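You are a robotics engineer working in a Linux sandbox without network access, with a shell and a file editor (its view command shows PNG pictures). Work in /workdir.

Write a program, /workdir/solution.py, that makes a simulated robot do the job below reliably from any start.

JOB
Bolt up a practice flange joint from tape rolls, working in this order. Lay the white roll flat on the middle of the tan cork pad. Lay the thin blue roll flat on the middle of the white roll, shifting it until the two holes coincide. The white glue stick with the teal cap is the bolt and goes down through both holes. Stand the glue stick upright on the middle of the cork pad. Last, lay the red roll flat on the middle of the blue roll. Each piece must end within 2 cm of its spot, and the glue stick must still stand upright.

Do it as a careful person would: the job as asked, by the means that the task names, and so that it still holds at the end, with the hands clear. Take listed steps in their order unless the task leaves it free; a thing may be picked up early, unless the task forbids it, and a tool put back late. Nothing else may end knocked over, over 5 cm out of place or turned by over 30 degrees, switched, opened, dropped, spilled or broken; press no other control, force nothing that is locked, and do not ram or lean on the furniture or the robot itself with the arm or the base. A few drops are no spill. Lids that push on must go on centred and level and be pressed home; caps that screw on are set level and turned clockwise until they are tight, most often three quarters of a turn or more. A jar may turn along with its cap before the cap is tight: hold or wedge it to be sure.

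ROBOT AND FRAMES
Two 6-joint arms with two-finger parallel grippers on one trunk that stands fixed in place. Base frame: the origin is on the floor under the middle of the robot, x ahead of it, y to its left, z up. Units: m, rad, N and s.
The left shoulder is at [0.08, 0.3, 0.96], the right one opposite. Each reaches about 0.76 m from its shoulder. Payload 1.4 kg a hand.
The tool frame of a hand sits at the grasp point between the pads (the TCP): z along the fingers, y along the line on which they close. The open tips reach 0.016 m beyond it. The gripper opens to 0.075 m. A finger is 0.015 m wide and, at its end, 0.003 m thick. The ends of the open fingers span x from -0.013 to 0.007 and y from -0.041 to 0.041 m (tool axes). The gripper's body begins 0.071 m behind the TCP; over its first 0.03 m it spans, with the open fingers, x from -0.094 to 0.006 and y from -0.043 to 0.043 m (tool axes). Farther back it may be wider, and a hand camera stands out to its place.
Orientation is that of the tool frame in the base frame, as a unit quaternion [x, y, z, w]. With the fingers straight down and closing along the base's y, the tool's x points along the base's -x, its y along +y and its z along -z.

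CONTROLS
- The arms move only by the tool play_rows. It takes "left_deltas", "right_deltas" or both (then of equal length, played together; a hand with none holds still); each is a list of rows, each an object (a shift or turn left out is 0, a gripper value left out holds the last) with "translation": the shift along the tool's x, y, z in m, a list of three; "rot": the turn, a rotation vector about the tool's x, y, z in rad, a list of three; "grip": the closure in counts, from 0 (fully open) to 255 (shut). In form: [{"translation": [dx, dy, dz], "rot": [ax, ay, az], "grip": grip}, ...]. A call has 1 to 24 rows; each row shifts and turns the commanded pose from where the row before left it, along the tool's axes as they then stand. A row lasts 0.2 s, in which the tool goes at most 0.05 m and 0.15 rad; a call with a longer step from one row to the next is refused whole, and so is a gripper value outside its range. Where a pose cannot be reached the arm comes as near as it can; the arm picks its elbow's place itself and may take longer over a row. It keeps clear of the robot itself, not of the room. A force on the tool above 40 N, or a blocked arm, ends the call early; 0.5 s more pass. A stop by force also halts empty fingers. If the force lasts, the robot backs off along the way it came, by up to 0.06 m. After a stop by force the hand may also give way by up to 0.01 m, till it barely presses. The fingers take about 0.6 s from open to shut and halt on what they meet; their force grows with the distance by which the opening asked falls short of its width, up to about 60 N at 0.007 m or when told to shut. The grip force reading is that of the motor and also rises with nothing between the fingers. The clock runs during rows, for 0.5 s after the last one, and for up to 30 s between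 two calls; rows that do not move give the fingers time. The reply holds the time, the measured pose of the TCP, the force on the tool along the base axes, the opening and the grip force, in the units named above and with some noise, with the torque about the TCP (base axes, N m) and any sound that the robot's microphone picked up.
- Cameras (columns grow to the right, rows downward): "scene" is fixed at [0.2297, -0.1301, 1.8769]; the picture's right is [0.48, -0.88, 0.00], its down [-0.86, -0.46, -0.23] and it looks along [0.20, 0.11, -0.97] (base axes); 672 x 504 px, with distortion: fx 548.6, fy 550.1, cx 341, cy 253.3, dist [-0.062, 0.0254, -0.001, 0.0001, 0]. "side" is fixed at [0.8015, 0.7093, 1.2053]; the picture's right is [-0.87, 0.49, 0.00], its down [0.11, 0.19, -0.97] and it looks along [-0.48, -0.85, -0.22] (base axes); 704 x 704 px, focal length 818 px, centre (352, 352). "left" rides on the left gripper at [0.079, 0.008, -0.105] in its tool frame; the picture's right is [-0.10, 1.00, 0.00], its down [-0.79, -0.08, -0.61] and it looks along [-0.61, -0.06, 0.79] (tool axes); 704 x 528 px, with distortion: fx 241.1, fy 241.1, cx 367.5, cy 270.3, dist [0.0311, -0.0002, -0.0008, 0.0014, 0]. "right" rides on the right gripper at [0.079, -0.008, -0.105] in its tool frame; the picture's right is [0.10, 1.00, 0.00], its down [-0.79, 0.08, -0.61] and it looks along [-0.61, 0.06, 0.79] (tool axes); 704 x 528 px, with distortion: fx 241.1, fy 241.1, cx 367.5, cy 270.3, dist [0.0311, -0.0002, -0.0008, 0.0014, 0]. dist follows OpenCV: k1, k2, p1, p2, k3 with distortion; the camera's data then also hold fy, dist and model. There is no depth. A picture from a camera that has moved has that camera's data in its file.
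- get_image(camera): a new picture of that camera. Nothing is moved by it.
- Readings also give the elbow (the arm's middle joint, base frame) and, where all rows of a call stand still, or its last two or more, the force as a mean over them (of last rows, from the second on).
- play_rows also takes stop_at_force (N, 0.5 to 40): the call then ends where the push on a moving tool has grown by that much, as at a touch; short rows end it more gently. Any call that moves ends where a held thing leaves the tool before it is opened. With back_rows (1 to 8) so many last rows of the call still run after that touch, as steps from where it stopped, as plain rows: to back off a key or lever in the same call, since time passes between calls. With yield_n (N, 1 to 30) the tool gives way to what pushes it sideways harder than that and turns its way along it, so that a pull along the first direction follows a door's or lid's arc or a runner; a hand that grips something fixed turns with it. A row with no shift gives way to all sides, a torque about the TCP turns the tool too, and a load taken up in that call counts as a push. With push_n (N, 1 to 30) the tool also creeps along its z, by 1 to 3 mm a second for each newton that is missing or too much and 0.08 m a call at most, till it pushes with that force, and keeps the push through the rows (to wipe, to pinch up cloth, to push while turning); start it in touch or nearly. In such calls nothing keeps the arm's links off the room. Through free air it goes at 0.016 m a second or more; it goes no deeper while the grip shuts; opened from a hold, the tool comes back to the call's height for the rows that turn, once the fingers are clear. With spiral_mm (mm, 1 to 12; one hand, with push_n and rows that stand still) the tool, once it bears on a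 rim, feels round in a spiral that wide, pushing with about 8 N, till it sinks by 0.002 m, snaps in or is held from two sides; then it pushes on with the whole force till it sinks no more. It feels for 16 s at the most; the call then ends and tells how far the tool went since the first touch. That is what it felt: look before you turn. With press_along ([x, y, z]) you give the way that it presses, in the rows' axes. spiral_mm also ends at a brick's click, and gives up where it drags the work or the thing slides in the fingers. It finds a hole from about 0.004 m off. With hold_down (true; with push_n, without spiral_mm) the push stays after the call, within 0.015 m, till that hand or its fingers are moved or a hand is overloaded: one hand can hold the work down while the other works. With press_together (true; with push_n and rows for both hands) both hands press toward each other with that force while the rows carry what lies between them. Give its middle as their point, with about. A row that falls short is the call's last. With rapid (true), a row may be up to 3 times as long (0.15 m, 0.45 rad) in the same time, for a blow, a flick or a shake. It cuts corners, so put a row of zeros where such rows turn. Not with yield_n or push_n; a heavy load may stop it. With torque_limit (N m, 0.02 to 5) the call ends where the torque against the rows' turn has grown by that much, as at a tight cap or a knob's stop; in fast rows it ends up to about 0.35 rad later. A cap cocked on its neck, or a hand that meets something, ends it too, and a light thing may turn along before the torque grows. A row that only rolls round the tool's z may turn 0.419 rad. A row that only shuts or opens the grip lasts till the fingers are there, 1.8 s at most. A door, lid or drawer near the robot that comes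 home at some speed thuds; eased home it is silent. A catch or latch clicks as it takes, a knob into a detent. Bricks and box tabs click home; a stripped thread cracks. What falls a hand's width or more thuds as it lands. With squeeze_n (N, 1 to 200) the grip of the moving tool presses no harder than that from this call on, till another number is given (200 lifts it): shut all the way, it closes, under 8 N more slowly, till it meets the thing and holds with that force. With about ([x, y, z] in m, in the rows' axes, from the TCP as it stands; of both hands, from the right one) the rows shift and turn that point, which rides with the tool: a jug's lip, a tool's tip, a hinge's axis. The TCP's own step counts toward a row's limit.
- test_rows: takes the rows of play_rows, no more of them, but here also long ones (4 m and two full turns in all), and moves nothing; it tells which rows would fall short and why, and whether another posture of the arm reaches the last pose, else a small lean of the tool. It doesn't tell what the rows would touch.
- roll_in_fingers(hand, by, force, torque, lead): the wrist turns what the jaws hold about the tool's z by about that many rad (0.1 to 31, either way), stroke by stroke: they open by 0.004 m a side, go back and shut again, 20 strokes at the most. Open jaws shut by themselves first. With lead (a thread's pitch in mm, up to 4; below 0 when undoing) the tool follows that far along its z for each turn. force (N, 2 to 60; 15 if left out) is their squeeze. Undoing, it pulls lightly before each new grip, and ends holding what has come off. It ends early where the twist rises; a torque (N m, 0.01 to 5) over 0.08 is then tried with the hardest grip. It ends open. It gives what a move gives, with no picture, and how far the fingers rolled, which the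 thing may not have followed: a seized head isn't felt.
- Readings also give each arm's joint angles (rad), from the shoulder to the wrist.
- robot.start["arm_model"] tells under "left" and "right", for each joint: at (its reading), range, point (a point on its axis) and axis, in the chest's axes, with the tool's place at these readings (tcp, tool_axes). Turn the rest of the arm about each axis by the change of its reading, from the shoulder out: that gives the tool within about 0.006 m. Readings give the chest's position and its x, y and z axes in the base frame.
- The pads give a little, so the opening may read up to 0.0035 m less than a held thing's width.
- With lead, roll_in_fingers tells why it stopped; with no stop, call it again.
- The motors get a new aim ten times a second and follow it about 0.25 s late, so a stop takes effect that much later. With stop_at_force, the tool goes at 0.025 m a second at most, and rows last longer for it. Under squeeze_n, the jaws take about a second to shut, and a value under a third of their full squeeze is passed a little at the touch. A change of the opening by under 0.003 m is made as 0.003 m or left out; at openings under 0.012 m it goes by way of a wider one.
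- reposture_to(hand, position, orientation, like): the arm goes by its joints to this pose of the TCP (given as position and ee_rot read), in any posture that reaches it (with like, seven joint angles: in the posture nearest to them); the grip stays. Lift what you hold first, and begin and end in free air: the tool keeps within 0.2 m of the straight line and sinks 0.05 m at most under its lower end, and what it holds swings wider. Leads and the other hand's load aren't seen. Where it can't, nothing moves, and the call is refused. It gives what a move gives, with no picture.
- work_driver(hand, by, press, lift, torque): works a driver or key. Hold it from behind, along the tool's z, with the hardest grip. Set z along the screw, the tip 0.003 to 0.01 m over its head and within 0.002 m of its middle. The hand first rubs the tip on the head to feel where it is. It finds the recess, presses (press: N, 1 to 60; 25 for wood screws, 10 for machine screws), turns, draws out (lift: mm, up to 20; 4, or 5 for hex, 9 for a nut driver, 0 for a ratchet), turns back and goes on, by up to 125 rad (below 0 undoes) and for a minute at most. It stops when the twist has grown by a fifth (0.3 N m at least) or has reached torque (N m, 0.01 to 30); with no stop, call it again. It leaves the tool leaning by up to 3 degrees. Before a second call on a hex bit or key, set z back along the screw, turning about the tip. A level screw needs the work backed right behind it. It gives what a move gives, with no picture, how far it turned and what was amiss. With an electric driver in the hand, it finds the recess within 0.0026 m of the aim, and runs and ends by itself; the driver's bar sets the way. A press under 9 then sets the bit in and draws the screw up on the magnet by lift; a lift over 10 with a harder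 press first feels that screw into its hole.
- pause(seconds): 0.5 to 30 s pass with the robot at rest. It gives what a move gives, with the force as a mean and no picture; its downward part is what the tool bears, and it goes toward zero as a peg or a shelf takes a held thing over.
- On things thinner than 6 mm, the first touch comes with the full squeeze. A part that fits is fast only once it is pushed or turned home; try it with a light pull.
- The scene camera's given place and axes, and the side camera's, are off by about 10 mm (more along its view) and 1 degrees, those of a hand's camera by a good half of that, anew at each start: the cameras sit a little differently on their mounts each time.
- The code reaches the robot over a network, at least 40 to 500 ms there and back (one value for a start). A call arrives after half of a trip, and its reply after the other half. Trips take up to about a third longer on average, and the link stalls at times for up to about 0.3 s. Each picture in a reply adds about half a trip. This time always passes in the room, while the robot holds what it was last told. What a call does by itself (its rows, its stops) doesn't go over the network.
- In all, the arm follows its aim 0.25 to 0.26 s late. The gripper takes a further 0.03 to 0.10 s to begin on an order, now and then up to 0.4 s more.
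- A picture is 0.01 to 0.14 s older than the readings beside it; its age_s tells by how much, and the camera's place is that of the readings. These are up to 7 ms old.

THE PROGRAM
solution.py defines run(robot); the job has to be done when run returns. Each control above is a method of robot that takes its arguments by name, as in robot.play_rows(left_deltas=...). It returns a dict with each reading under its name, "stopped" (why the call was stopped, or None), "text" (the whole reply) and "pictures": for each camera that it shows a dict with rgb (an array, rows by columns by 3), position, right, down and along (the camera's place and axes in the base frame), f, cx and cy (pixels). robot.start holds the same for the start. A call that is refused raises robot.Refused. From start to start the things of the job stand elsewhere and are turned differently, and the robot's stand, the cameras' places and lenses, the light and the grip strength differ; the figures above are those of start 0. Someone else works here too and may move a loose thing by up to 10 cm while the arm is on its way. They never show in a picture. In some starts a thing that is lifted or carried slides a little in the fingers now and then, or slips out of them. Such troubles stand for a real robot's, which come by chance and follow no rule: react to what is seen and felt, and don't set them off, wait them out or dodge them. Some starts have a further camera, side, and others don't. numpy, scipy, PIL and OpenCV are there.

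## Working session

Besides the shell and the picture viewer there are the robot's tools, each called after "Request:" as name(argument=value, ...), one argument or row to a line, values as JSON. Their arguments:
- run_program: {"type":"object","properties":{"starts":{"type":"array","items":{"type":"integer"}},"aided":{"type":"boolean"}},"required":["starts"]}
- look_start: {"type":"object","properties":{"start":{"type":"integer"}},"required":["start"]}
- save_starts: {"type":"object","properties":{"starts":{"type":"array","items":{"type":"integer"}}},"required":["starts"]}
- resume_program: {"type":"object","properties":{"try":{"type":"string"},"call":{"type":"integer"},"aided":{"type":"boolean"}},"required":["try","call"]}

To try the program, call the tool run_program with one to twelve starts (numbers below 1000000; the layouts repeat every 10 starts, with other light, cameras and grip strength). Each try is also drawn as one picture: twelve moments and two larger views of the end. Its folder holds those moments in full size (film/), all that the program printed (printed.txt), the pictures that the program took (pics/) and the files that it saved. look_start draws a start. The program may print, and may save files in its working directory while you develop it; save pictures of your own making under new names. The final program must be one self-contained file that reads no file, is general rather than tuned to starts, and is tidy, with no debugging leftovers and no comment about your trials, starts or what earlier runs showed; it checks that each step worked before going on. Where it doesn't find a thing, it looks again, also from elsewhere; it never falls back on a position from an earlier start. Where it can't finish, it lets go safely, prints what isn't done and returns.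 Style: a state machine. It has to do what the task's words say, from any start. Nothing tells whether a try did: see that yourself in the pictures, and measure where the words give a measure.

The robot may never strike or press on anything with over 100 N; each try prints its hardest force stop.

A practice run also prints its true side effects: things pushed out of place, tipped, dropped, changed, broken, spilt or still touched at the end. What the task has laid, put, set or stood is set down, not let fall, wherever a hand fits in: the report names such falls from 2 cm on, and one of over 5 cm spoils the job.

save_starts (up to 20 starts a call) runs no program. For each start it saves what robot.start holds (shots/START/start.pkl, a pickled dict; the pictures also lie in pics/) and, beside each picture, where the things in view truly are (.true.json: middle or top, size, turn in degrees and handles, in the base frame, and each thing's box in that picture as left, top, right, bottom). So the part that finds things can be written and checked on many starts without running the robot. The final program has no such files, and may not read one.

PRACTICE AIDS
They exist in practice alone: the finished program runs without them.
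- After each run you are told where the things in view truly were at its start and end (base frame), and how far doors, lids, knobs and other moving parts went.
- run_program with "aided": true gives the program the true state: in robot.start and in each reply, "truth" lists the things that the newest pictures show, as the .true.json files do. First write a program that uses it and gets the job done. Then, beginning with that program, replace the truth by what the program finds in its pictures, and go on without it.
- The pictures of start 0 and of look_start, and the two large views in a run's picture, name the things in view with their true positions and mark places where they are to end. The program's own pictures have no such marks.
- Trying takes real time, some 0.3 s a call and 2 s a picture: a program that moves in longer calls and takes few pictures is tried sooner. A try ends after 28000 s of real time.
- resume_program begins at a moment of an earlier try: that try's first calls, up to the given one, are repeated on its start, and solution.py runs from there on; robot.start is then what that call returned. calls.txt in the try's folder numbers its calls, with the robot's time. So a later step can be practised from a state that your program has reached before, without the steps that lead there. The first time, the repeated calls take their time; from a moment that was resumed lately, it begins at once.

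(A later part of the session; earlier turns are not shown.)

```bash
cd /workdir/dev && cat p4_plan.py
```

```text
# ------------------------------------------------------------------------------------- planning

OPENING = {"white": 0.044, "blue": 0.044, "red": 0.044, "stick": 0.046}
BITE = {"white": 0.021, "blue": 0.015, "red": 0.021, "stick": 0.022}  # fingertips below the top
LIFT = 0.022
EXTRA_MOVE = 3.5  # the cost of handling a part once more
SLANTS = (0.0, -0.05, 0.05, -0.1, 0.1)  # a roll may be set down this far from level, at a cost
SPINS = Pose(np.zeros((72, 3)), about(2, np.arange(72) * np.pi / 36))


@dataclass
class Plan:
    """A hand's way of taking a part, or of setting it down at a goal."""
    hand: Hand
    name: str
    tool: Pose
    goal: Pose
    cost: float
    dragged: bool = False


def hover(tool):
    """The pose from which the open fingers slide on to a grasp, and to which they return."""
    closing = tool.R[..., 1]
    return tool.shifted(0.05 * unit(unit(UP - closing[..., 2:] * closing) - tool.axis))


def rise(bench, name, pose):
    """How far a part at this pose has to go straight up to be free."""
    return max(ENTRY[name], LIFT) if bench.in_joint(pose) else LIFT


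def grasps(name, level):
    """Tool poses in the part's frame: rolls are pinched by their wall, the stick by its cap."""
    if name in ROLLS:
        tilts, sides = range(20 if level else -16, 64, 3), (-WALL, WALL)
    else:
        tilts, sides = range(25, 86, 5) if level else range(-160, 161, 8), (0.0,)
    tilt, side = (grid.ravel() for grid in np.meshgrid(np.radians(tilts), sides))
    sin, cos = np.sin(tilt), np.cos(tilt)
    height = HEIGHT[name] / 2 - BITE[name] + 0.016 * cos + 0.0065 * np.abs(sin)
    back = np.zeros_like(tilt)
    if name == "stick" and not level:  # the fingertips must stay above the bench
        back = np.sign(tilt) * np.maximum(0.016 * np.abs(sin) + 0.0065 * np.abs(cos) - 0.008, 0)
    return Pose(np.column_stack([-back, side, height]), pointing(0.0, tilt)), tilt


def strain(bench, hand, tools, balls, skip):
    """Zero for poses well within reach and clear of everything, infinite for impossible ones."""
    slack = hand.slack(tools)
    cost, reached = np.full(slack.shape, np.inf), slack > 0.002
    gaps = bench.clearance(tools[reached].apply(balls[:, :3]), skip) - balls[:, 3]
    tight = 2 * ramp(slack[reached], 0.04, 0.0) ** 2 + np.sum(ramp(gaps, 0.028, 0.0) ** 2, axis=-1)
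    cost[reached] = np.where(gaps.min(axis=-1) > 0.003, tight, np.inf)
    return cost


def workable(bench, hand, name, tool):
    """Whether a planned tool pose is still possible now that it has been corrected."""
    balls = hand_balls(hand.width)
    gaps = bench.clearance(tool.apply(balls[:, :3]), (name,)) - balls[:, 3]
    return hand.slack(tool) > -0.002 and gaps.min() > -0.003


def rate(bench, hand, name, pose, grips):
    """For each grip, the best tool pose round a part at this pose, and its cost."""
    tools = (pose @ SPINS)[None] @ grips[:, None]
    balls = hand_balls(OPENING[name])
    stages = (tools, hover(tools), tools.shifted(rise(bench, name, pose) * UP))
    cost = sum(strain(bench, hand, stage, balls, (name,)) for stage in stages)
    cost += 0.3 * (1 - np.sum(unit(tools.axis * [1, 1, 0]) * unit((tools.p - hand.shoulder) * [1, 1, 0]), axis=-1))
    best = np.arange(len(cost)), cost.argmin(axis=1)
    return tools[best], cost[best]


def hooks(name):
    """Poses of the shut fingertips in a roll's hole, in its frame, and how deep each one hooks."""
    tilt, roll, overlap = (grid.ravel() for grid in np.meshgrid(
        np.radians(np.arange(38, 72, 2)), np.radians([-90, -60, -30, 0, 30, 60, 90]),
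        [-0.004, 0.006, 0.013, 0.018, 0.024, 0.030]))
    depth = overlap * np.tan(np.pi / 2 - tilt - 0.17 * np.abs(np.sin(roll)))
    depth = depth.clip(0, HEIGHT[name] - 0.012)
    R = pointing(0.0, tilt) @ about(2, roll)
    corner = rotate(R, np.array([0.0062, 0.0, 0.016]))
    tip = np.column_stack([overlap - BORE, 0 * depth, HEIGHT[name] / 2 - depth])
    return Pose(tip - corner, R), depth


def cheapest(plans):
    best = min(filter(None, plans), key=lambda plan: plan.cost, default=None)
    return best if best is not None and np.isfinite(best.cost) else None


class Mover:
    """Plans how one part gets to its seat: at once, by way of a free spot, or dragged first."""

    def __init__(self, bench, hands, name):
        self.bench, self.hands, self.name = bench, hands, name
        self.source = bench.parts.get(name)
        self.seat = bench.seat(name) if "pad" in bench.parts else None
        self.slants = SLANTS if name in ROLLS else SLANTS[:1]
        self.grips, self.seat_costs, self.tilt_cost = {}, {}, {}
        for level in (True, False):
            self.grips[level], tilt = grasps(name, level)
            self.tilt_cost[level] = 2 * (tilt - 0.6) ** 2
            self.seat_costs[level] = {hand: self.setting(hand, self.seat, self.grips[level], self.slants)[1]
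                                      for hand in hands if self.seat}
        self.picks = {hand: self.taking(hand, self.source) for hand in hands if self.source}

    def taking(self, hand, pose):
        """For each grip that suits a part at this pose, the tool pose that takes it, and its cost."""
        tools, cost = rate(self.bench, hand, self.name, pose, self.grips[pose.level])
        return tools, cost + self.tilt_cost[pose.level]

    def setting(self, hand, goal, grips, slants):
        """For each grip, the tool's axes that set the part down at a goal, and the cost."""
        rated = [rate(self.bench, hand, self.name, goal, grips @ Pose(np.zeros(3), about(1, slant))) for slant in slants]
        costs = np.array([cost + 20 * abs(slant) for slant, (_, cost) in zip(slants, rated)])
        axes = np.array([tools.R for tools, _ in rated])
        return axes[costs.argmin(axis=0), np.arange(costs.shape[1])], costs.min(axis=0)

    def carry(self, goal, slants=SLANTS[:1]):
        """The next move that brings the part to a goal: setting it down if held, else taking it."""
        plans = []
        for hand in self.hands:
            if hand.held == self.name:
                (axes,), (cost,) = self.setting(hand, goal, hand.hold.inverse()[None], slants)
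                pose = Pose(goal.p, axes @ hand.hold.R)
                pose = pose.shifted((underside(self.name, goal) - underside(self.name, pose)) * UP)
                plans.append(Plan(hand, self.name, pose @ hand.hold.inverse(), pose, cost))
            elif hand in self.picks and np.isfinite(self.picks[hand][1]).any():
                tools, cost = self.picks[hand]
                cost = cost + self.setting(hand, goal, self.grips[self.source.level], slants)[1]
                plans.append(Plan(hand, self.name, tools[cost.argmin()], goal, cost.min()))
        return cheapest(plans)

    def onward(self, spot):
        """The cost of taking the part from a spot to its seat."""
        return min((np.min(self.taking(hand, spot)[1] + cost)
                    for hand, cost in self.seat_costs[spot.level].items() if np.isfinite(cost).any()), default=np.inf)

    def spots(self, margin=0.02):
        places = np.column_stack([GRID_X[::16, ::16].ravel(), GRID_Y[::16, ::16].ravel()])
        reach = np.min([apart(places, hand.shoulder) for hand in self.hands], axis=0)
        free = (self.bench.room_for(self.name, places) > margin) & (reach < 0.64)
        return [resting(self.name, xy, BENCH_Z) for xy in places[free]]

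    def aside(self, near, avoid=np.zeros((0, 3))):
        """A move that leaves the part on the bare bench, near a point and clear of some others."""
        spots = [spot for spot in self.spots() if np.all(apart(avoid, spot.p) > RADIUS[self.name] + 0.06)]
        plans = [self.carry(spot) for spot in sorted(spots, key=lambda spot: apart(spot.p, near))[:30]]
        for plan in filter(None, plans):
            plan.cost += 5 * apart(plan.goal.p, near) + min(self.onward(plan.goal), 2 * EXTRA_MOVE)
        return cheapest(plans) or self.relay() or self.askew()

    def relay(self):
        plans = [self.carry(spot) for spot in self.spots()]
        for plan in filter(None, plans):
            plan.cost += EXTRA_MOVE + self.onward(plan.goal)
        return cheapest(plans)

    def askew(self):
        """The last resort: takes a fallen part by any grip, then puts it where a better one is to be had.

        A roll is set down at the least slant that the arm allows; the stick is laid down, turned.
        """
        if self.source:
            return cheapest(Plan(hand, self.name, tools[cost.argmin()], self.source, 3 * EXTRA_MOVE + cost.min())
                            for hand, (tools, cost) in self.picks.items() if not self.source.level)
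        if self.name in ROLLS:
            options = [(self.carry(spot, np.arange(-0.7, 0.71, 0.1)), spot) for spot in self.spots()]
        else:
            poses = [Pose(spot.p * [1, 1, 0] + (BENCH_Z + RADIUS[self.name]) * UP, turn(np.pi / 2 * heading(bearing)))
                     for spot in self.spots(0.05) for bearing in np.arange(12) * np.pi / 6]
            options = [(self.carry(pose), pose) for pose in poses]
        for plan, pose in options:
            if plan:
                plan.cost += 2 * EXTRA_MOVE + min(self.onward(pose), 6 * EXTRA_MOVE)
        return cheapest(plan for plan, _ in options)

    def drag(self, hand):
        """Draws a roll that lies too far off toward the hand's shoulder."""
        bench, name, source = self.bench, self.name, self.source
        away = source.p - hand.shoulder
        shapes, depth = hooks(name)
        balls, plans = hand_balls(0.0), []
        least_room = min(0.012, bench.room_for(name, source.p) - 0.003)
        for way in np.arctan2(away[1], away[0]) + np.radians([0, -12, 12, -24, 24, -36, 36]):
            tools = Pose(source.p, about(2, way)) @ shapes
            cost = sum(strain(bench, hand, stage, balls, (name,)) for stage in (tools, hover(tools)))
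            cost += 2 * EXTRA_MOVE + 12 * ramp(depth, 0.014, 0.0) ** 2
            for length in np.arange(0.02, 0.21, 0.02):
                shift = -length * heading(way)
                cost[np.isinf(strain(bench, hand, tools.shifted(shift), balls, (name,)))] = np.inf
                if np.isinf(cost.min()) or bench.room_for(name, source.p + shift) < least_room:
                    break
                goal = source.shifted(shift)
                total = cost.min() + self.onward(goal) + 4 * length
                plans.append(Plan(hand, name, tools[cost.argmin()], goal, total, dragged=True))
        return cheapest(plans)

    def best(self):
        plan = self.carry(self.seat, self.slants)
        if plan and plan.cost < EXTRA_MOVE + 1.5:
            return plan
        plans = [plan, self.relay()]
        if self.name in ROLLS and self.source and self.source.level and self.source.p[2] < BENCH_Z + HEIGHT[self.name]:
            plans += [self.drag(hand) for hand in self.hands]
        return cheapest(plans) or self.askew()


def next_move(bench, hands, name):
    """The best move toward seating a part; it may be to take a later part out of the hand's way."""
    plan = Mover(bench, hands, name).best()
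    if name not in bench.parts or plan and plan.cost < 3.5:
        return plan
    for other in STEPS[STEPS.index(name) + 1:]:
        if other in bench.parts and apart(bench.parts[other].p, bench.parts[name].p) < 0.25:
            free = Mover(bench.without(other), hands, name).best()
            if free and (plan is None or free.cost + EXTRA_MOVE < plan.cost):
                balls = hand_balls(OPENING[name])[:, :3]
                needed = np.vstack([free.tool.apply(balls), hover(free.tool).apply(balls), skin(name, free.goal)])
                plan = Mover(bench, hands, other).aside(bench.parts[other].p, needed) or plan
                break
    return plan


def route(bench, hand, goal):
    """A path to a pose that stays within reach and keeps the hand and its load clear."""
    knots = np.linspace(0, 4, 45)
    line = hand.pose.toward(goal, ramp(knots, 1, 3))
    bends = np.maximum(0, 1 - np.abs(knots[:, None] - [1, 2, 3]))
    balls, skip = hand.balls(), (hand.held,)
    ends = line[[0, -1]].apply(balls[:, :3])
    end_gaps = bench.clearance(ends, skip) - balls[:, 3]
    end_slack = hand.slack(line[[0, -1]])

    def exposure(path):
        """How high the load travels, and how near to the bench's edge."""
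        if not hand.held:
            return 0.0
        load = (path @ hand.hold).p
        return np.mean(3 * load[..., 2] + 0.6 * ramp(bench.edge_gap[cells(load)], 0.12, 0.0) ** 2, axis=-1)

    def paths(vias):
        change = bends @ vias
        return Pose(line.p + change[..., :3], turn(change[..., 3:]) @ line.R)

    def judge(path):
        points = path.apply(balls[:, :3]).astype(np.float32)
        gaps = bench.clearance(points, skip) - balls[:, 3]
        wanted, reserve = 0.028, 0.015
        for k, end in enumerate((line[0], line[-1])):
            gone = np.linalg.norm(path.p - end.p, axis=-1)
            wanted = np.minimum(wanted, end_gaps[k] + 0.4 * gone[..., None])
            reserve = np.minimum(reserve, end_slack[k] + 0.1 * gone)
        lack = np.maximum((wanted - gaps).max(axis=-1), 2 * (reserve - hand.slack(path))).clip(0)
        length = np.linalg.norm(np.diff(points[..., [0, -1], :], axis=-3), axis=-1).mean(axis=-1).sum(axis=-1)
        return length + exposure(path) + 40 * lack.max(axis=-1) + 60 * lack.mean(axis=-1), lack.max(axis=-1)

    random = np.random.default_rng(1)
    spread = np.array([0.035, 0.035, 0.035, 0.1, 0.12, 0.12])
    vias = (random.normal(size=(150, 1, 6)) + 0.6 * random.normal(size=(150, 3, 6)) + [0, 0, 1, 0, 0, 0]) * spread
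    vias[0] = 0
    for stage in range(14):
        cost, lack = judge(paths(vias))
        best = vias[np.argsort(cost)[:10]]
        if stage >= (8 if hand.held else 3) and lack[cost.argmin()] < 0.003:
            break
        vias = np.vstack([best, np.repeat(best, 12, axis=0)
                          + random.normal(size=(120, 3, 6)) * spread * 0.5 * 0.87 ** stage])
    if lack[cost.argmin()] > 0.017:
        raise Trouble(f"no clear way for the {hand.side} hand")
    return list(paths(best[0])[1:])
```

```bash
cd /workdir/dev && cat p5_job.py
```

```text
# ---------------------------------------------------------------------------- the state machine

PARK = (35, 0.25, 1.00, 12)  # degrees outward, reach, height and degrees of tilt
LOOKOUTS = ((-15, 0.32, 1.07, 38), (-35, 0.36, 1.09, 48), (5, 0.36, 1.09, 48))
GRIPPED = {"white": (0.010, 0.028), "blue": (0.010, 0.028), "red": (0.010, 0.028), "stick": (0.017, 0.029)}
SQUEEZE = {"white": 200, "blue": 200, "red": 200, "stick": 35}
WELL_SET, SET = 0.010, 0.016  # a part farther from its spot is set again: at first, and at the most
MOST_TROUBLES, MOST_MOVES = 16, 45


class Job:
    """Each state is a method that does its work and returns the next state."""

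    def __init__(self, robot):
        self.robot = robot
        self.hands = [Hand(robot, side) for side in ("left", "right")]
        self.unaligned = list(self.hands)
        self.bench = Bench()
        self.overhead = None
        self.plan = None
        self.taken_from = None
        self.laid = set()
        self.doubted = {}
        self.settings = Counter()
        self.searches = self.moves = self.troubles = 0

    def run(self):
        state = self.get_ready
        while state:
            try:
                state = state()
            except (Trouble, self.robot.Refused) as trouble:
                print(f"Trouble: {trouble}.")
                self.troubles += 1
                state = self.recover if self.troubles < MOST_TROUBLES + 4 else self.report

    # States

    def get_ready(self):
        for hand in self.hands:
            hand.move(hand.pose.shifted([-0.03, 0.0, 0.115]), within=0.02, step=0.03)
            hand.move(hand.station(*PARK), within=0.02, step=0.03)
        return self.survey

    def survey(self):
        """Brings the map up to date from the overhead camera."""
        for hand in self.hands:
            if not hand.held:
                self.park(hand)
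        picture = self.robot.get_image(camera="scene")["pictures"]["scene"]
        self.overhead = self.overhead or overhead_pose(picture)
        view = View(picture, self.overhead)
        for hand in self.hands:
            hand.hide_in(view)
        for name in self.not_held():
            self.bench.update(view, name)
        if self.bench.parts:
            self.bench.map_things(view)
        if self.unaligned:
            return self.align
        return self.search if self.missing() else self.choose

    def align(self):
        """Ties each hand's camera to its fingers, and its readings to the map."""
        hand = self.unaligned[0]
        for lookout in LOOKOUTS:
            self.travel(hand, hand.station(*lookout))
            if hand.calibrate():
                break
        hand.look(hand.view(), self.bench)
        self.park(self.unaligned.pop(0))
        return self.align if self.unaligned else self.survey

    def search(self):
        """Looks from elsewhere for what the overhead picture did not show."""
        print("Looking again for the " + ", ".join(LABEL[name] for name in self.missing()) + ".")
        self.searches += 1
        if self.searches > 2 + len(LOOKOUTS):
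            return self.give_up
        loaded = self.loaded()
        if loaded and self.searches == 1:
            self.travel(loaded, self.taken_from)
        elif self.searches > 1:
            for hand in self.hands:
                if not hand.held:
                    self.travel(hand, hand.station(*LOOKOUTS[self.searches % len(LOOKOUTS)]))
                view = hand.view()
                for name in self.missing():
                    pose = self.bench.find(view, name, doubt=0.01)
                    if pose:
                        self.bench.parts[name] = pose
                if not hand.held:
                    self.park(hand)
        return self.survey if self.missing() else self.choose

    def choose(self):
        """Plans the next move of the first step that is not done."""
        self.searches = 0
        self.moves += 1
        name, loaded = next(iter(self.undone()), None), self.loaded()
        if name is None:
            return self.report
        in_the_way = self.in_the_way(name)
        if loaded and (loaded.held != name or in_the_way):
            self.plan = Mover(self.bench, self.hands, loaded.held).aside(loaded.pose.p)
        elif in_the_way:
            self.plan = Mover(self.bench, self.hands, in_the_way).aside(self.bench.parts[in_the_way].p)
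        else:
            self.plan = next_move(self.bench, self.hands, name)
        if self.moves > MOST_MOVES:
            return self.give_up
        if self.plan is None:
            raise Trouble(f"no way to bring the {LABEL[name]} to its place")
        for hand in self.hands:
            if hand is not self.plan.hand:
                self.park(hand)
        return self.place if loaded else self.drag if self.plan.dragged else self.pick

    def pick(self):
        hand, name = self.plan.hand, self.plan.name
        hand.set_width(OPENING[name])
        if not self.home_in():
            return self.choose
        hand.move(self.aim(), step=0.012)
        tool, pose = self.aim(insist=False), self.bench.parts[name]
        if hand.pose.distance(tool)[0] > 0.003:
            hand.move(tool, step=0.012)
        hand.set_width(0.0, squeeze_n=SQUEEZE[name])
        if not GRIPPED[name][0] < hand.width < GRIPPED[name][1]:
            raise Trouble(f"the fingers missed the {LABEL[name]}")
        hand.held, hand.hold = name, hand.pose.inverse() @ pose
        del self.bench.parts[name]
        self.laid.discard(name)
        self.taken_from = tool.shifted(rise(self.bench, name, pose) * UP)
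        hand.move(self.taken_from, within=0.006, step=0.012)
        self.check_hold(hand, hand.view())
        print(f"Took the {LABEL[name]} with the {hand.side} hand.")
        return self.survey

    def place(self):
        hand, name, goal = self.plan.hand, self.plan.name, self.plan.goal
        above = rise(self.bench, name, goal) * UP
        self.travel(hand, self.plan.tool.shifted(above))
        for _ in range(3):
            tool = self.line_up()
            if not workable(self.bench, hand, name, tool):
                return self.choose
            if apart(hand.pose.p, tool.p) < 0.003 and hand.pose.distance(tool)[1] < 0.03:
                break
            hand.move(tool.shifted(above), step=0.012)
        hand.move(tool.shifted(0.007 * UP), step=0.012)
        tool = self.line_up(insist=False)
        if hand.pose.distance(tool)[1] > 0.1 or apart(hand.pose.p, tool.p) > 0.012:
            raise Trouble(f"the {LABEL[name]} is not over its place")
        hand.move(tool.shifted(0.004 * UP), within=0.0015, step=0.008)
        self.touch_down(hand, tool)
        pose = hand.pose @ hand.hold
        self.bench.parts[name] = pose if pose.lean > 1 else resting(name, pose.p, underside(name, goal))
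        hand.held = None
        hand.set_width(hand.width + 0.02)
        if self.bench.in_joint(goal):
            self.laid.add(name)
            self.settings[name] += 1
        hand.move(hover(hand.pose), within=0.02, step=0.012)
        print(f"Set the {LABEL[name]} down.")
        return self.survey

    def drag(self):
        hand, name = self.plan.hand, self.plan.name
        hand.set_width(0.0, squeeze_n=SQUEEZE[name])
        if not self.home_in():
            return self.choose
        hand.move(self.aim().shifted(0.012 * UP), within=0.003, step=0.012)
        tool = self.aim(insist=False).shifted(-0.008 * UP)
        end = tool.shifted((self.plan.goal.p - self.bench.parts[name].p) * 1.05)
        hand.follow([tool], step=0.008, free=False)
        hand.follow(list(tool.toward(end, np.linspace(0, 1, 16)[1:])), step=0.008, free=False)
        self.bench.parts[name] = self.plan.goal
        hand.move(hand.pose.shifted(0.035 * UP), within=0.02, step=0.012)
        print(f"Drew the {LABEL[name]} nearer.")
        return self.survey

    def recover(self):
        """Frees the hand that was at work, and looks anew."""
        if self.plan:
            hand, self.plan = self.plan.hand, None
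            hand.read(self.robot.pause(seconds=1.0))
            if hand.held and not GRIPPED[hand.held][0] < hand.width < GRIPPED[hand.held][1]:
                print(f"The {LABEL[hand.held]} has slipped out of the fingers.")
                hand.held = None
                hand.set_width(hand.width + 0.015)
            if hand.held:
                part = hand.pose @ hand.hold
                floor = seat_height(hand.held) if rise(self.bench, hand.held, part) > LIFT else BENCH_Z
                lack = floor + HEIGHT[hand.held] / 2 + rise(self.bench, hand.held, part) - part.p[2]
                hand.move(hand.pose.shifted(max(lack, 0.0) * UP), within=0.02, step=0.012)
            else:
                if hand.grip == 255 and hand.width > 0.005:
                    hand.set_width(hand.width + 0.02)
                hand.move(hover(hand.pose), within=0.02, step=0.012)
        return self.survey if self.troubles < MOST_TROUBLES else self.give_up

    def give_up(self):
        """Sets down what is held and clears the hands."""
        loaded = self.loaded()
        if loaded:
            self.plan = Mover(self.bench, self.hands, loaded.held).aside(loaded.pose.p)
            if self.plan:
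                self.place()
        for hand in self.hands:
            if not hand.held:
                self.park(hand)
        return self.report

    def report(self):
        undone = self.undone()
        print("Not in place: " + ", ".join(LABEL[name] for name in undone) + "." if undone else "The joint is done.")

    # What is known

    def loaded(self):
        return next((hand for hand in self.hands if hand.held), None)

    def not_held(self):
        return [name for name in (*reversed(STEPS), "pad") if all(hand.held != name for hand in self.hands)]

    def missing(self):
        """What the next step needs and the map lacks."""
        step = next(iter(self.undone()), None)
        return [name for name in self.not_held()
                if name not in self.bench.parts and step and name in (step, "pad", *STEPS[:STEPS.index(step)])]

    def undone(self):
        def done(name):
            final = self.settings[name] >= 3 or any(later in self.laid for later in STEPS[STEPS.index(name) + 1:])
            return name in self.laid and self.bench.miss(name) < (SET if final else WELL_SET)
        return [name for name in STEPS if not done(name)]

    def in_the_way(self, name):
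        """A later part that lies on this one or on its seat, and has to be taken off first."""
        parts, seat = self.bench.parts, self.bench.seat(name)
        for later in reversed(STEPS[STEPS.index(name) + 1:]):
            if later in parts and (apart(parts[later].p, seat.p) < 0.05
                                   or name in parts and self.bench.cover(name) == later):
                return later
        return None

    # Skills

    def travel(self, hand, goal):
        hand.follow(route(self.bench, hand, goal), step=0.022 if hand.held else 0.035)
        hand.forget_some()

    def park(self, hand):
        if hand.pose.distance(hand.station(*PARK))[0] > 0.06:
            self.travel(hand, hand.station(*PARK))

    def measure(self, hand, view, name, insist):
        """Corrects the map's pose of a part by the hand's camera.

        If it is not seen, the map stands; with insist, only once the overhead camera has confirmed it.
        """
        known, fit = self.bench.parts[name], hand.look(view, self.bench, name)
        if insist and not fit.clear:
            stray = locate(view, self.bench.model(name, known), known, STRAY_DOUBT)
            fit = stray if stray.share > 0.7 and stray.shown > 3 * FEWEST_EDGES else fit
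        confirmed = name in self.doubted and apart(self.doubted[name].p, known.p) < 0.005
        if fit.clear:
            axis = UP if known.level and fit.pose.lean < 0.07 else fit.pose.axis
            self.bench.parts[name] = Pose(fit.pose.p, swing(known.axis, axis) @ known.R)
        elif insist and fit.shown >= FEWEST_EDGES and not confirmed:
            self.doubted[name] = self.bench.parts.pop(name)
            hand.forget_some()
            raise Trouble(f"the {LABEL[name]} is not where it was")
        return self.bench.parts[name]

    def aim(self, insist=True):
        """Carries the planned tool pose along with the part as it is seen now."""
        plan = self.plan
        grip = self.bench.parts[plan.name].inverse() @ plan.tool
        plan.tool = self.measure(plan.hand, plan.hand.view(), plan.name, insist) @ grip
        return plan.tool

    def home_in(self):
        """Goes to hover over the part. False if, seen from there, the plan does not work."""
        plan = self.plan
        self.travel(plan.hand, hover(plan.tool))
        if not workable(self.bench, plan.hand, plan.name, self.aim()):
            return False
        plan.hand.move(hover(plan.tool), within=0.004)
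        return True

    def check_hold(self, hand, view):
        if not GRIPPED[hand.held][0] < hand.width < GRIPPED[hand.held][1]:
            raise Trouble(f"the {LABEL[hand.held]} is no longer held")
        hand.check_hold(view, self.bench)

    def line_up(self, insist=True):
        """The tool pose that puts the held part on its goal, as both are seen now."""
        plan, hand = self.plan, self.plan.hand
        view = hand.view()
        self.check_hold(hand, view)
        if self.bench.in_joint(plan.goal):
            known = self.bench.parts[LANDMARK[plan.name]]
            plan.goal = plan.goal.shifted(self.measure(hand, view, LANDMARK[plan.name], insist).p - known.p)
        else:
            hand.look(view, self.bench)
        R = swing(plan.tool.R @ hand.hold.axis, plan.goal.axis) @ plan.tool.R
        return Pose(plan.goal.p - R @ hand.hold.p, R)

    @staticmethod
    def touch_down(hand, tool):
        """Lowers the aim until the hand no longer follows it."""
        for depth in np.arange(0.004, 0.032, 0.004):
            hand.follow([tool.shifted(-depth * UP)], step=0.006, free=False)
            if hand.pose.p[2] > tool.p[2] - depth + 0.004:
                return
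        raise Trouble("nothing bears the part")


def run(robot):
    Job(robot).run()
```

Request:
run_program(
  starts=[3,7,8,9,13,17,19],
)

```text
start 3: the program ran to its end; ended at 348 s after 180 calls; force stops 0; side effects: none; picture: runs/011_start3/film.png
truly, at the start (base frame, m): parcel tape roll middle [0.547, -0.286, 0.924], turned -84.0 degrees; cork pad middle [0.644, -0.109, 0.904], turned -84.0 degrees; masking tape middle [0.653, 0.066, 0.912], turned 155.0 degrees; glue stick middle [0.54, 0.02, 0.948], turned 16.0 degrees; parcel tape roll middle [0.815, -0.302, 0.924], turned -142.0 degrees; wax sponge middle [0.63, 0.211, 0.916]; swing tags drawer middle [0.642, 0.03, 0.755], slid to 0.0 (shut 0.0, open 0.32); open wax tin middle [0.8, 0.26, 0.908], turned -180.0 degrees; care cards drawer middle [0.642, -0.51, 0.755], slid to 0.0 (shut 0.0, open 0.32)
truly, at the end (base frame, m): parcel tape roll middle [0.647, -0.108, 0.932], turned -53.0 degrees; cork pad middle [0.644, -0.109, 0.904], turned -84.0 degrees; masking tape middle [0.651, -0.108, 0.968], turned 152.0 degrees; glue stick middle [0.646, -0.109, 0.956], turned -6.0 degrees; parcel tape roll middle [0.653, -0.106, 1.005], turned -122.0 degrees; wax sponge middle [0.63, 0.211, 0.916]
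truly, parts that move: swing tags drawer slides from 0 (shut) to 320 (open) mm: 0 at the start, 0 to 0 on the way, 0 at the end; care cards drawer slides from 0 (shut) to 320 (open) mm: 0 at the start, 0 to 0 on the way, 0 at the end; sensitivity dial turns from 0 (shut) to 70 (open) degrees: -0 at the start, -0 to -0 on the way, -0 at the end; needle detector switch turns from -7 (shut) to 7 (open) degrees: -7 at the start, -7 to -7 on the way, -7 at the end
Drew the blue roll nearer.
Drew the red roll nearer.
Drew the red roll nearer.
The joint is done.

start 7: the program ran to its end; ended at 302 s after 191 calls; force stops 0; side effects: none; picture: runs/011_start7/film.png
truly, at the start (base frame, m): parcel tape roll middle [0.533, -0.199, 0.924], turned -6.0 degrees; cork pad middle [0.562, -0.018, 0.904], turned 175.0 degrees; masking tape middle [0.693, 0.178, 0.912], turned 84.0 degrees; glue stick middle [0.525, 0.192, 0.948], turned -176.0 degrees; parcel tape roll middle [0.802, -0.106, 0.924], turned -127.0 degrees; wax sponge middle [0.658, 0.3, 0.916]; care cards drawer middle [0.642, -0.46, 0.755], slid to 0.0 (shut 0.0, open 0.32); swing tags drawer middle [0.642, 0.08, 0.755], slid to 0.0 (shut 0.0, open 0.32); open wax tin middle [0.8, 0.31, 0.908], turned -180.0 degrees
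truly, at the end (base frame, m): parcel tape roll middle [0.563, -0.017, 0.932], turned 14.0 degrees; cork pad middle [0.562, -0.018, 0.904], turned 175.0 degrees; masking tape middle [0.566, -0.019, 0.968], turned 86.0 degrees; glue stick middle [0.567, -0.016, 0.956], turned 159.0 degrees; parcel tape roll middle [0.569, -0.018, 1.005], turned -112.0 degrees; wax sponge middle [0.658, 0.3, 0.916]
truly, parts that move: care cards drawer slides from 0 (shut) to 320 (open) mm: 0 at the start, 0 to 0 on the way, 0 at the end; swing tags drawer slides from 0 (shut) to 320 (open) mm: 0 at the start, 0 to 0 on the way, 0 at the end; sensitivity dial turns from 0 (shut) to 70 (open) degrees: -0 at the start, -0 to -0 on the way, -0 at the end
Drew the red roll nearer.
The joint is done.

start 8: the program ran to its end; ended at 246 s after 146 calls; force stops 0; side effects: none; picture: runs/011_start8/film.png
truly, at the start (base frame, m): parcel tape roll middle [0.545, -0.218, 0.924], turned -57.0 degrees; cork pad middle [0.539, -0.062, 0.904], turned -95.0 degrees; masking tape middle [0.552, 0.094, 0.912], turned 59.0 degrees; glue stick middle [0.661, 0.173, 0.948], turned -53.0 degrees; parcel tape roll middle [0.701, -0.162, 0.924], turned 86.0 degrees; wax sponge middle [0.63, 0.26, 0.916]; care cards drawer middle [0.642, -0.41, 0.755], slid to 0.0 (shut 0.0, open 0.32); swing tags drawer middle [0.642, 0.13, 0.755], slid to 0.0 (shut 0.0, open 0.32); open wax tin middle [0.8, 0.36, 0.908], turned -180.0 degrees
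truly, at the end (base frame, m): parcel tape roll middle [0.543, -0.061, 0.932], turned -31.0 degrees; cork pad middle [0.539, -0.062, 0.904], turned -95.0 degrees; masking tape middle [0.545, -0.062, 0.968], turned 67.0 degrees; glue stick middle [0.544, -0.065, 0.956], turned -83.0 degrees; parcel tape roll middle [0.548, -0.062, 1.005], turned 75.0 degrees; wax sponge middle [0.63, 0.26, 0.916]
truly, parts that move: care cards drawer slides from 0 (shut) to 320 (open) mm: 0 at the start, 0 to 0 on the way, 0 at the end; swing tags drawer slides from 0 (shut) to 320 (open) mm: 0 at the start, 0 to 0 on the way, 0 at the end; sensitivity dial turns from 0 (shut) to 70 (open) degrees: -0 at the start, -0 to -0 on the way, -0 at the end
The joint is done.

start 9: the program ran to its end; ended at 350 s after 177 calls; force stops 0; side effects: none; picture: runs/011_start9/film.png
truly, at the start (base frame, m): parcel tape roll middle [0.58, -0.184, 0.924], turned 180.0 degrees; cork pad middle [0.621, -0.025, 0.904], turned 174.0 degrees; masking tape middle [0.634, 0.104, 0.912], turned -91.0 degrees; glue stick middle [0.58, 0.218, 0.948], turned -74.0 degrees; parcel tape roll middle [0.813, -0.176, 0.924], turned -53.0 degrees; wax sponge middle [0.641, 0.3, 0.916]; care cards drawer middle [0.692, -0.46, 0.755], slid to 0.0 (shut 0.0, open 0.32); swing tags drawer middle [0.692, 0.08, 0.755], slid to 0.0 (shut 0.0, open 0.32)
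truly, at the end (base frame, m): parcel tape roll middle [0.624, -0.025, 0.932], turned 176.0 degrees; cork pad middle [0.621, -0.025, 0.904], turned 174.0 degrees; masking tape middle [0.628, -0.028, 0.968], turned -123.0 degrees; glue stick middle [0.624, -0.028, 0.956], turned -94.0 degrees; parcel tape roll middle [0.627, -0.028, 1.005], turned -29.0 degrees; wax sponge middle [0.641, 0.3, 0.916]
truly, parts that move: care cards drawer slides from 0 (shut) to 320 (open) mm: 0 at the start, 0 to 0 on the way, 0 at the end; swing tags drawer slides from 0 (shut) to 320 (open) mm: 0 at the start, 0 to 0 on the way, 0 at the end; sensitivity dial turns from 0 (shut) to 70 (open) degrees: -0 at the start, -0 to -0 on the way, -0 at the end
Drew the red roll nearer.
Looking again for the glue stick.
Looking again for the glue stick.
The joint is done.

start 13: the program ran to its end; ended at 524 s after 270 calls; force stops 0; side effects: none; picture: runs/011_start13/film.png
truly, at the start (base frame, m): parcel tape roll middle [0.547, -0.286, 0.924], turned -84.0 degrees; cork pad middle [0.644, -0.109, 0.904], turned -84.0 degrees; masking tape middle [0.653, 0.066, 0.912], turned 155.0 degrees; glue stick middle [0.54, 0.02, 0.948], turned 16.0 degrees; parcel tape roll middle [0.815, -0.302, 0.924], turned -142.0 degrees; wax sponge middle [0.63, 0.211, 0.916]; swing tags drawer middle [0.642, 0.03, 0.755], slid to 0.0 (shut 0.0, open 0.32); open wax tin middle [0.8, 0.26, 0.908], turned -180.0 degrees; care cards drawer middle [0.642, -0.51, 0.755], slid to 0.0 (shut 0.0, open 0.32)
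truly, at the end (base frame, m): parcel tape roll middle [0.649, -0.107, 0.932], turned -52.0 degrees; cork pad middle [0.644, -0.109, 0.904], turned -84.0 degrees; masking tape middle [0.654, -0.107, 0.968], turned 154.0 degrees; glue stick middle [0.647, -0.107, 0.956], turned -3.0 degrees; parcel tape roll middle [0.603, 0.055, 0.924], turned -107.0 degrees; wax sponge middle [0.63, 0.211, 0.916]
truly, parts that move: swing tags drawer slides from 0 (shut) to 320 (open) mm: 0 at the start, 0 to 0 on the way, 0 at the end; care cards drawer slides from 0 (shut) to 320 (open) mm: 0 at the start, 0 to 0 on the way, 0 at the end; sensitivity dial turns from 0 (shut) to 70 (open) degrees: -0 at the start, -0 to -0 on the way, -0 at the end; needle detector switch turns from -7 (shut) to 7 (open) degrees: -7 at the start, -7 to -7 on the way, -7 at the end
Trouble: the white roll is not where it was.
Trouble: the right arm stopped: stopped in row 2 (right hand): the held thing left the tool; the commanded pos
The white roll has slipped out of the fingers.
Drew the blue roll nearer.
Drew the red roll nearer.
Drew the red roll nearer.
Looking again for the glue stick.
Looking again for the glue stick.
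Trouble: no way to bring the glue stick to its place.
Trouble: no way to bring the glue stick to its place.
Not in place: glue stick, red roll.

start 17: the program ran to its end; ended at 292 s after 154 calls; force stops 0; side effects: none; picture: runs/011_start17/film.png
truly, at the start (base frame, m): parcel tape roll middle [0.533, -0.199, 0.924], turned -6.0 degrees; cork pad middle [0.562, -0.018, 0.904], turned 175.0 degrees; masking tape middle [0.693, 0.178, 0.912], turned 84.0 degrees; glue stick middle [0.525, 0.192, 0.948], turned -176.0 degrees; parcel tape roll middle [0.802, -0.106, 0.924], turned -127.0 degrees; wax sponge middle [0.658, 0.3, 0.916]; care cards drawer middle [0.642, -0.46, 0.755], slid to 0.0 (shut 0.0, open 0.32); swing tags drawer middle [0.642, 0.08, 0.755], slid to 0.0 (shut 0.0, open 0.32); open wax tin middle [0.8, 0.31, 0.908], turned -180.0 degrees
truly, at the end (base frame, m): parcel tape roll middle [0.565, -0.019, 0.932], turned 14.0 degrees; cork pad middle [0.562, -0.018, 0.904], turned 175.0 degrees; masking tape middle [0.57, -0.021, 0.968], turned 85.0 degrees; glue stick middle [0.565, -0.02, 0.956], turned 163.0 degrees; parcel tape roll middle [0.573, -0.019, 1.005], turned -104.0 degrees; wax sponge middle [0.658, 0.3, 0.916]
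truly, parts that move: care cards drawer slides from 0 (shut) to 320 (open) mm: 0 at the start, 0 to 0 on the way, 0 at the end; swing tags drawer slides from 0 (shut) to 320 (open) mm: 0 at the start, 0 to 0 on the way, 0 at the end; sensitivity dial turns from 0 (shut) to 70 (open) degrees: -0 at the start, -0 to -0 on the way, -0 at the end
Drew the red roll nearer.
The joint is done.

start 19: the program ran to its end; ended at 322 s after 162 calls; force stops 0; side effects: none; picture: runs/011_start19/film.png
truly, at the start (base frame, m): parcel tape roll middle [0.58, -0.184, 0.924], turned 180.0 degrees; cork pad middle [0.621, -0.025, 0.904], turned 174.0 degrees; masking tape middle [0.634, 0.104, 0.912], turned -91.0 degrees; glue stick middle [0.58, 0.218, 0.948], turned -74.0 degrees; parcel tape roll middle [0.813, -0.176, 0.924], turned -53.0 degrees; wax sponge middle [0.641, 0.3, 0.916]; care cards drawer middle [0.692, -0.46, 0.755], slid to 0.0 (shut 0.0, open 0.32); swing tags drawer middle [0.692, 0.08, 0.755], slid to 0.0 (shut 0.0, open 0.32)
truly, at the end (base frame, m): parcel tape roll middle [0.625, -0.025, 0.932], turned 175.0 degrees; cork pad middle [0.621, -0.025, 0.904], turned 174.0 degrees; masking tape middle [0.626, -0.027, 0.968], turned -120.0 degrees; glue stick middle [0.627, -0.025, 0.956], turned -95.0 degrees; parcel tape roll middle [0.628, -0.026, 1.005], turned -26.0 degrees; wax sponge middle [0.641, 0.3, 0.916]
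truly, parts that move: care cards drawer slides from 0 (shut) to 320 (open) mm: 0 at the start, 0 to 0 on the way, 0 at the end; swing tags drawer slides from 0 (shut) to 320 (open) mm: 0 at the start, 0 to 0 on the way, 0 at the end; sensitivity dial turns from 0 (shut) to 70 (open) degrees: -0 at the start, -0 to -0 on the way, -0 at the end
Drew the red roll nearer.
Trouble: the right hand is held up.
The joint is done.
```

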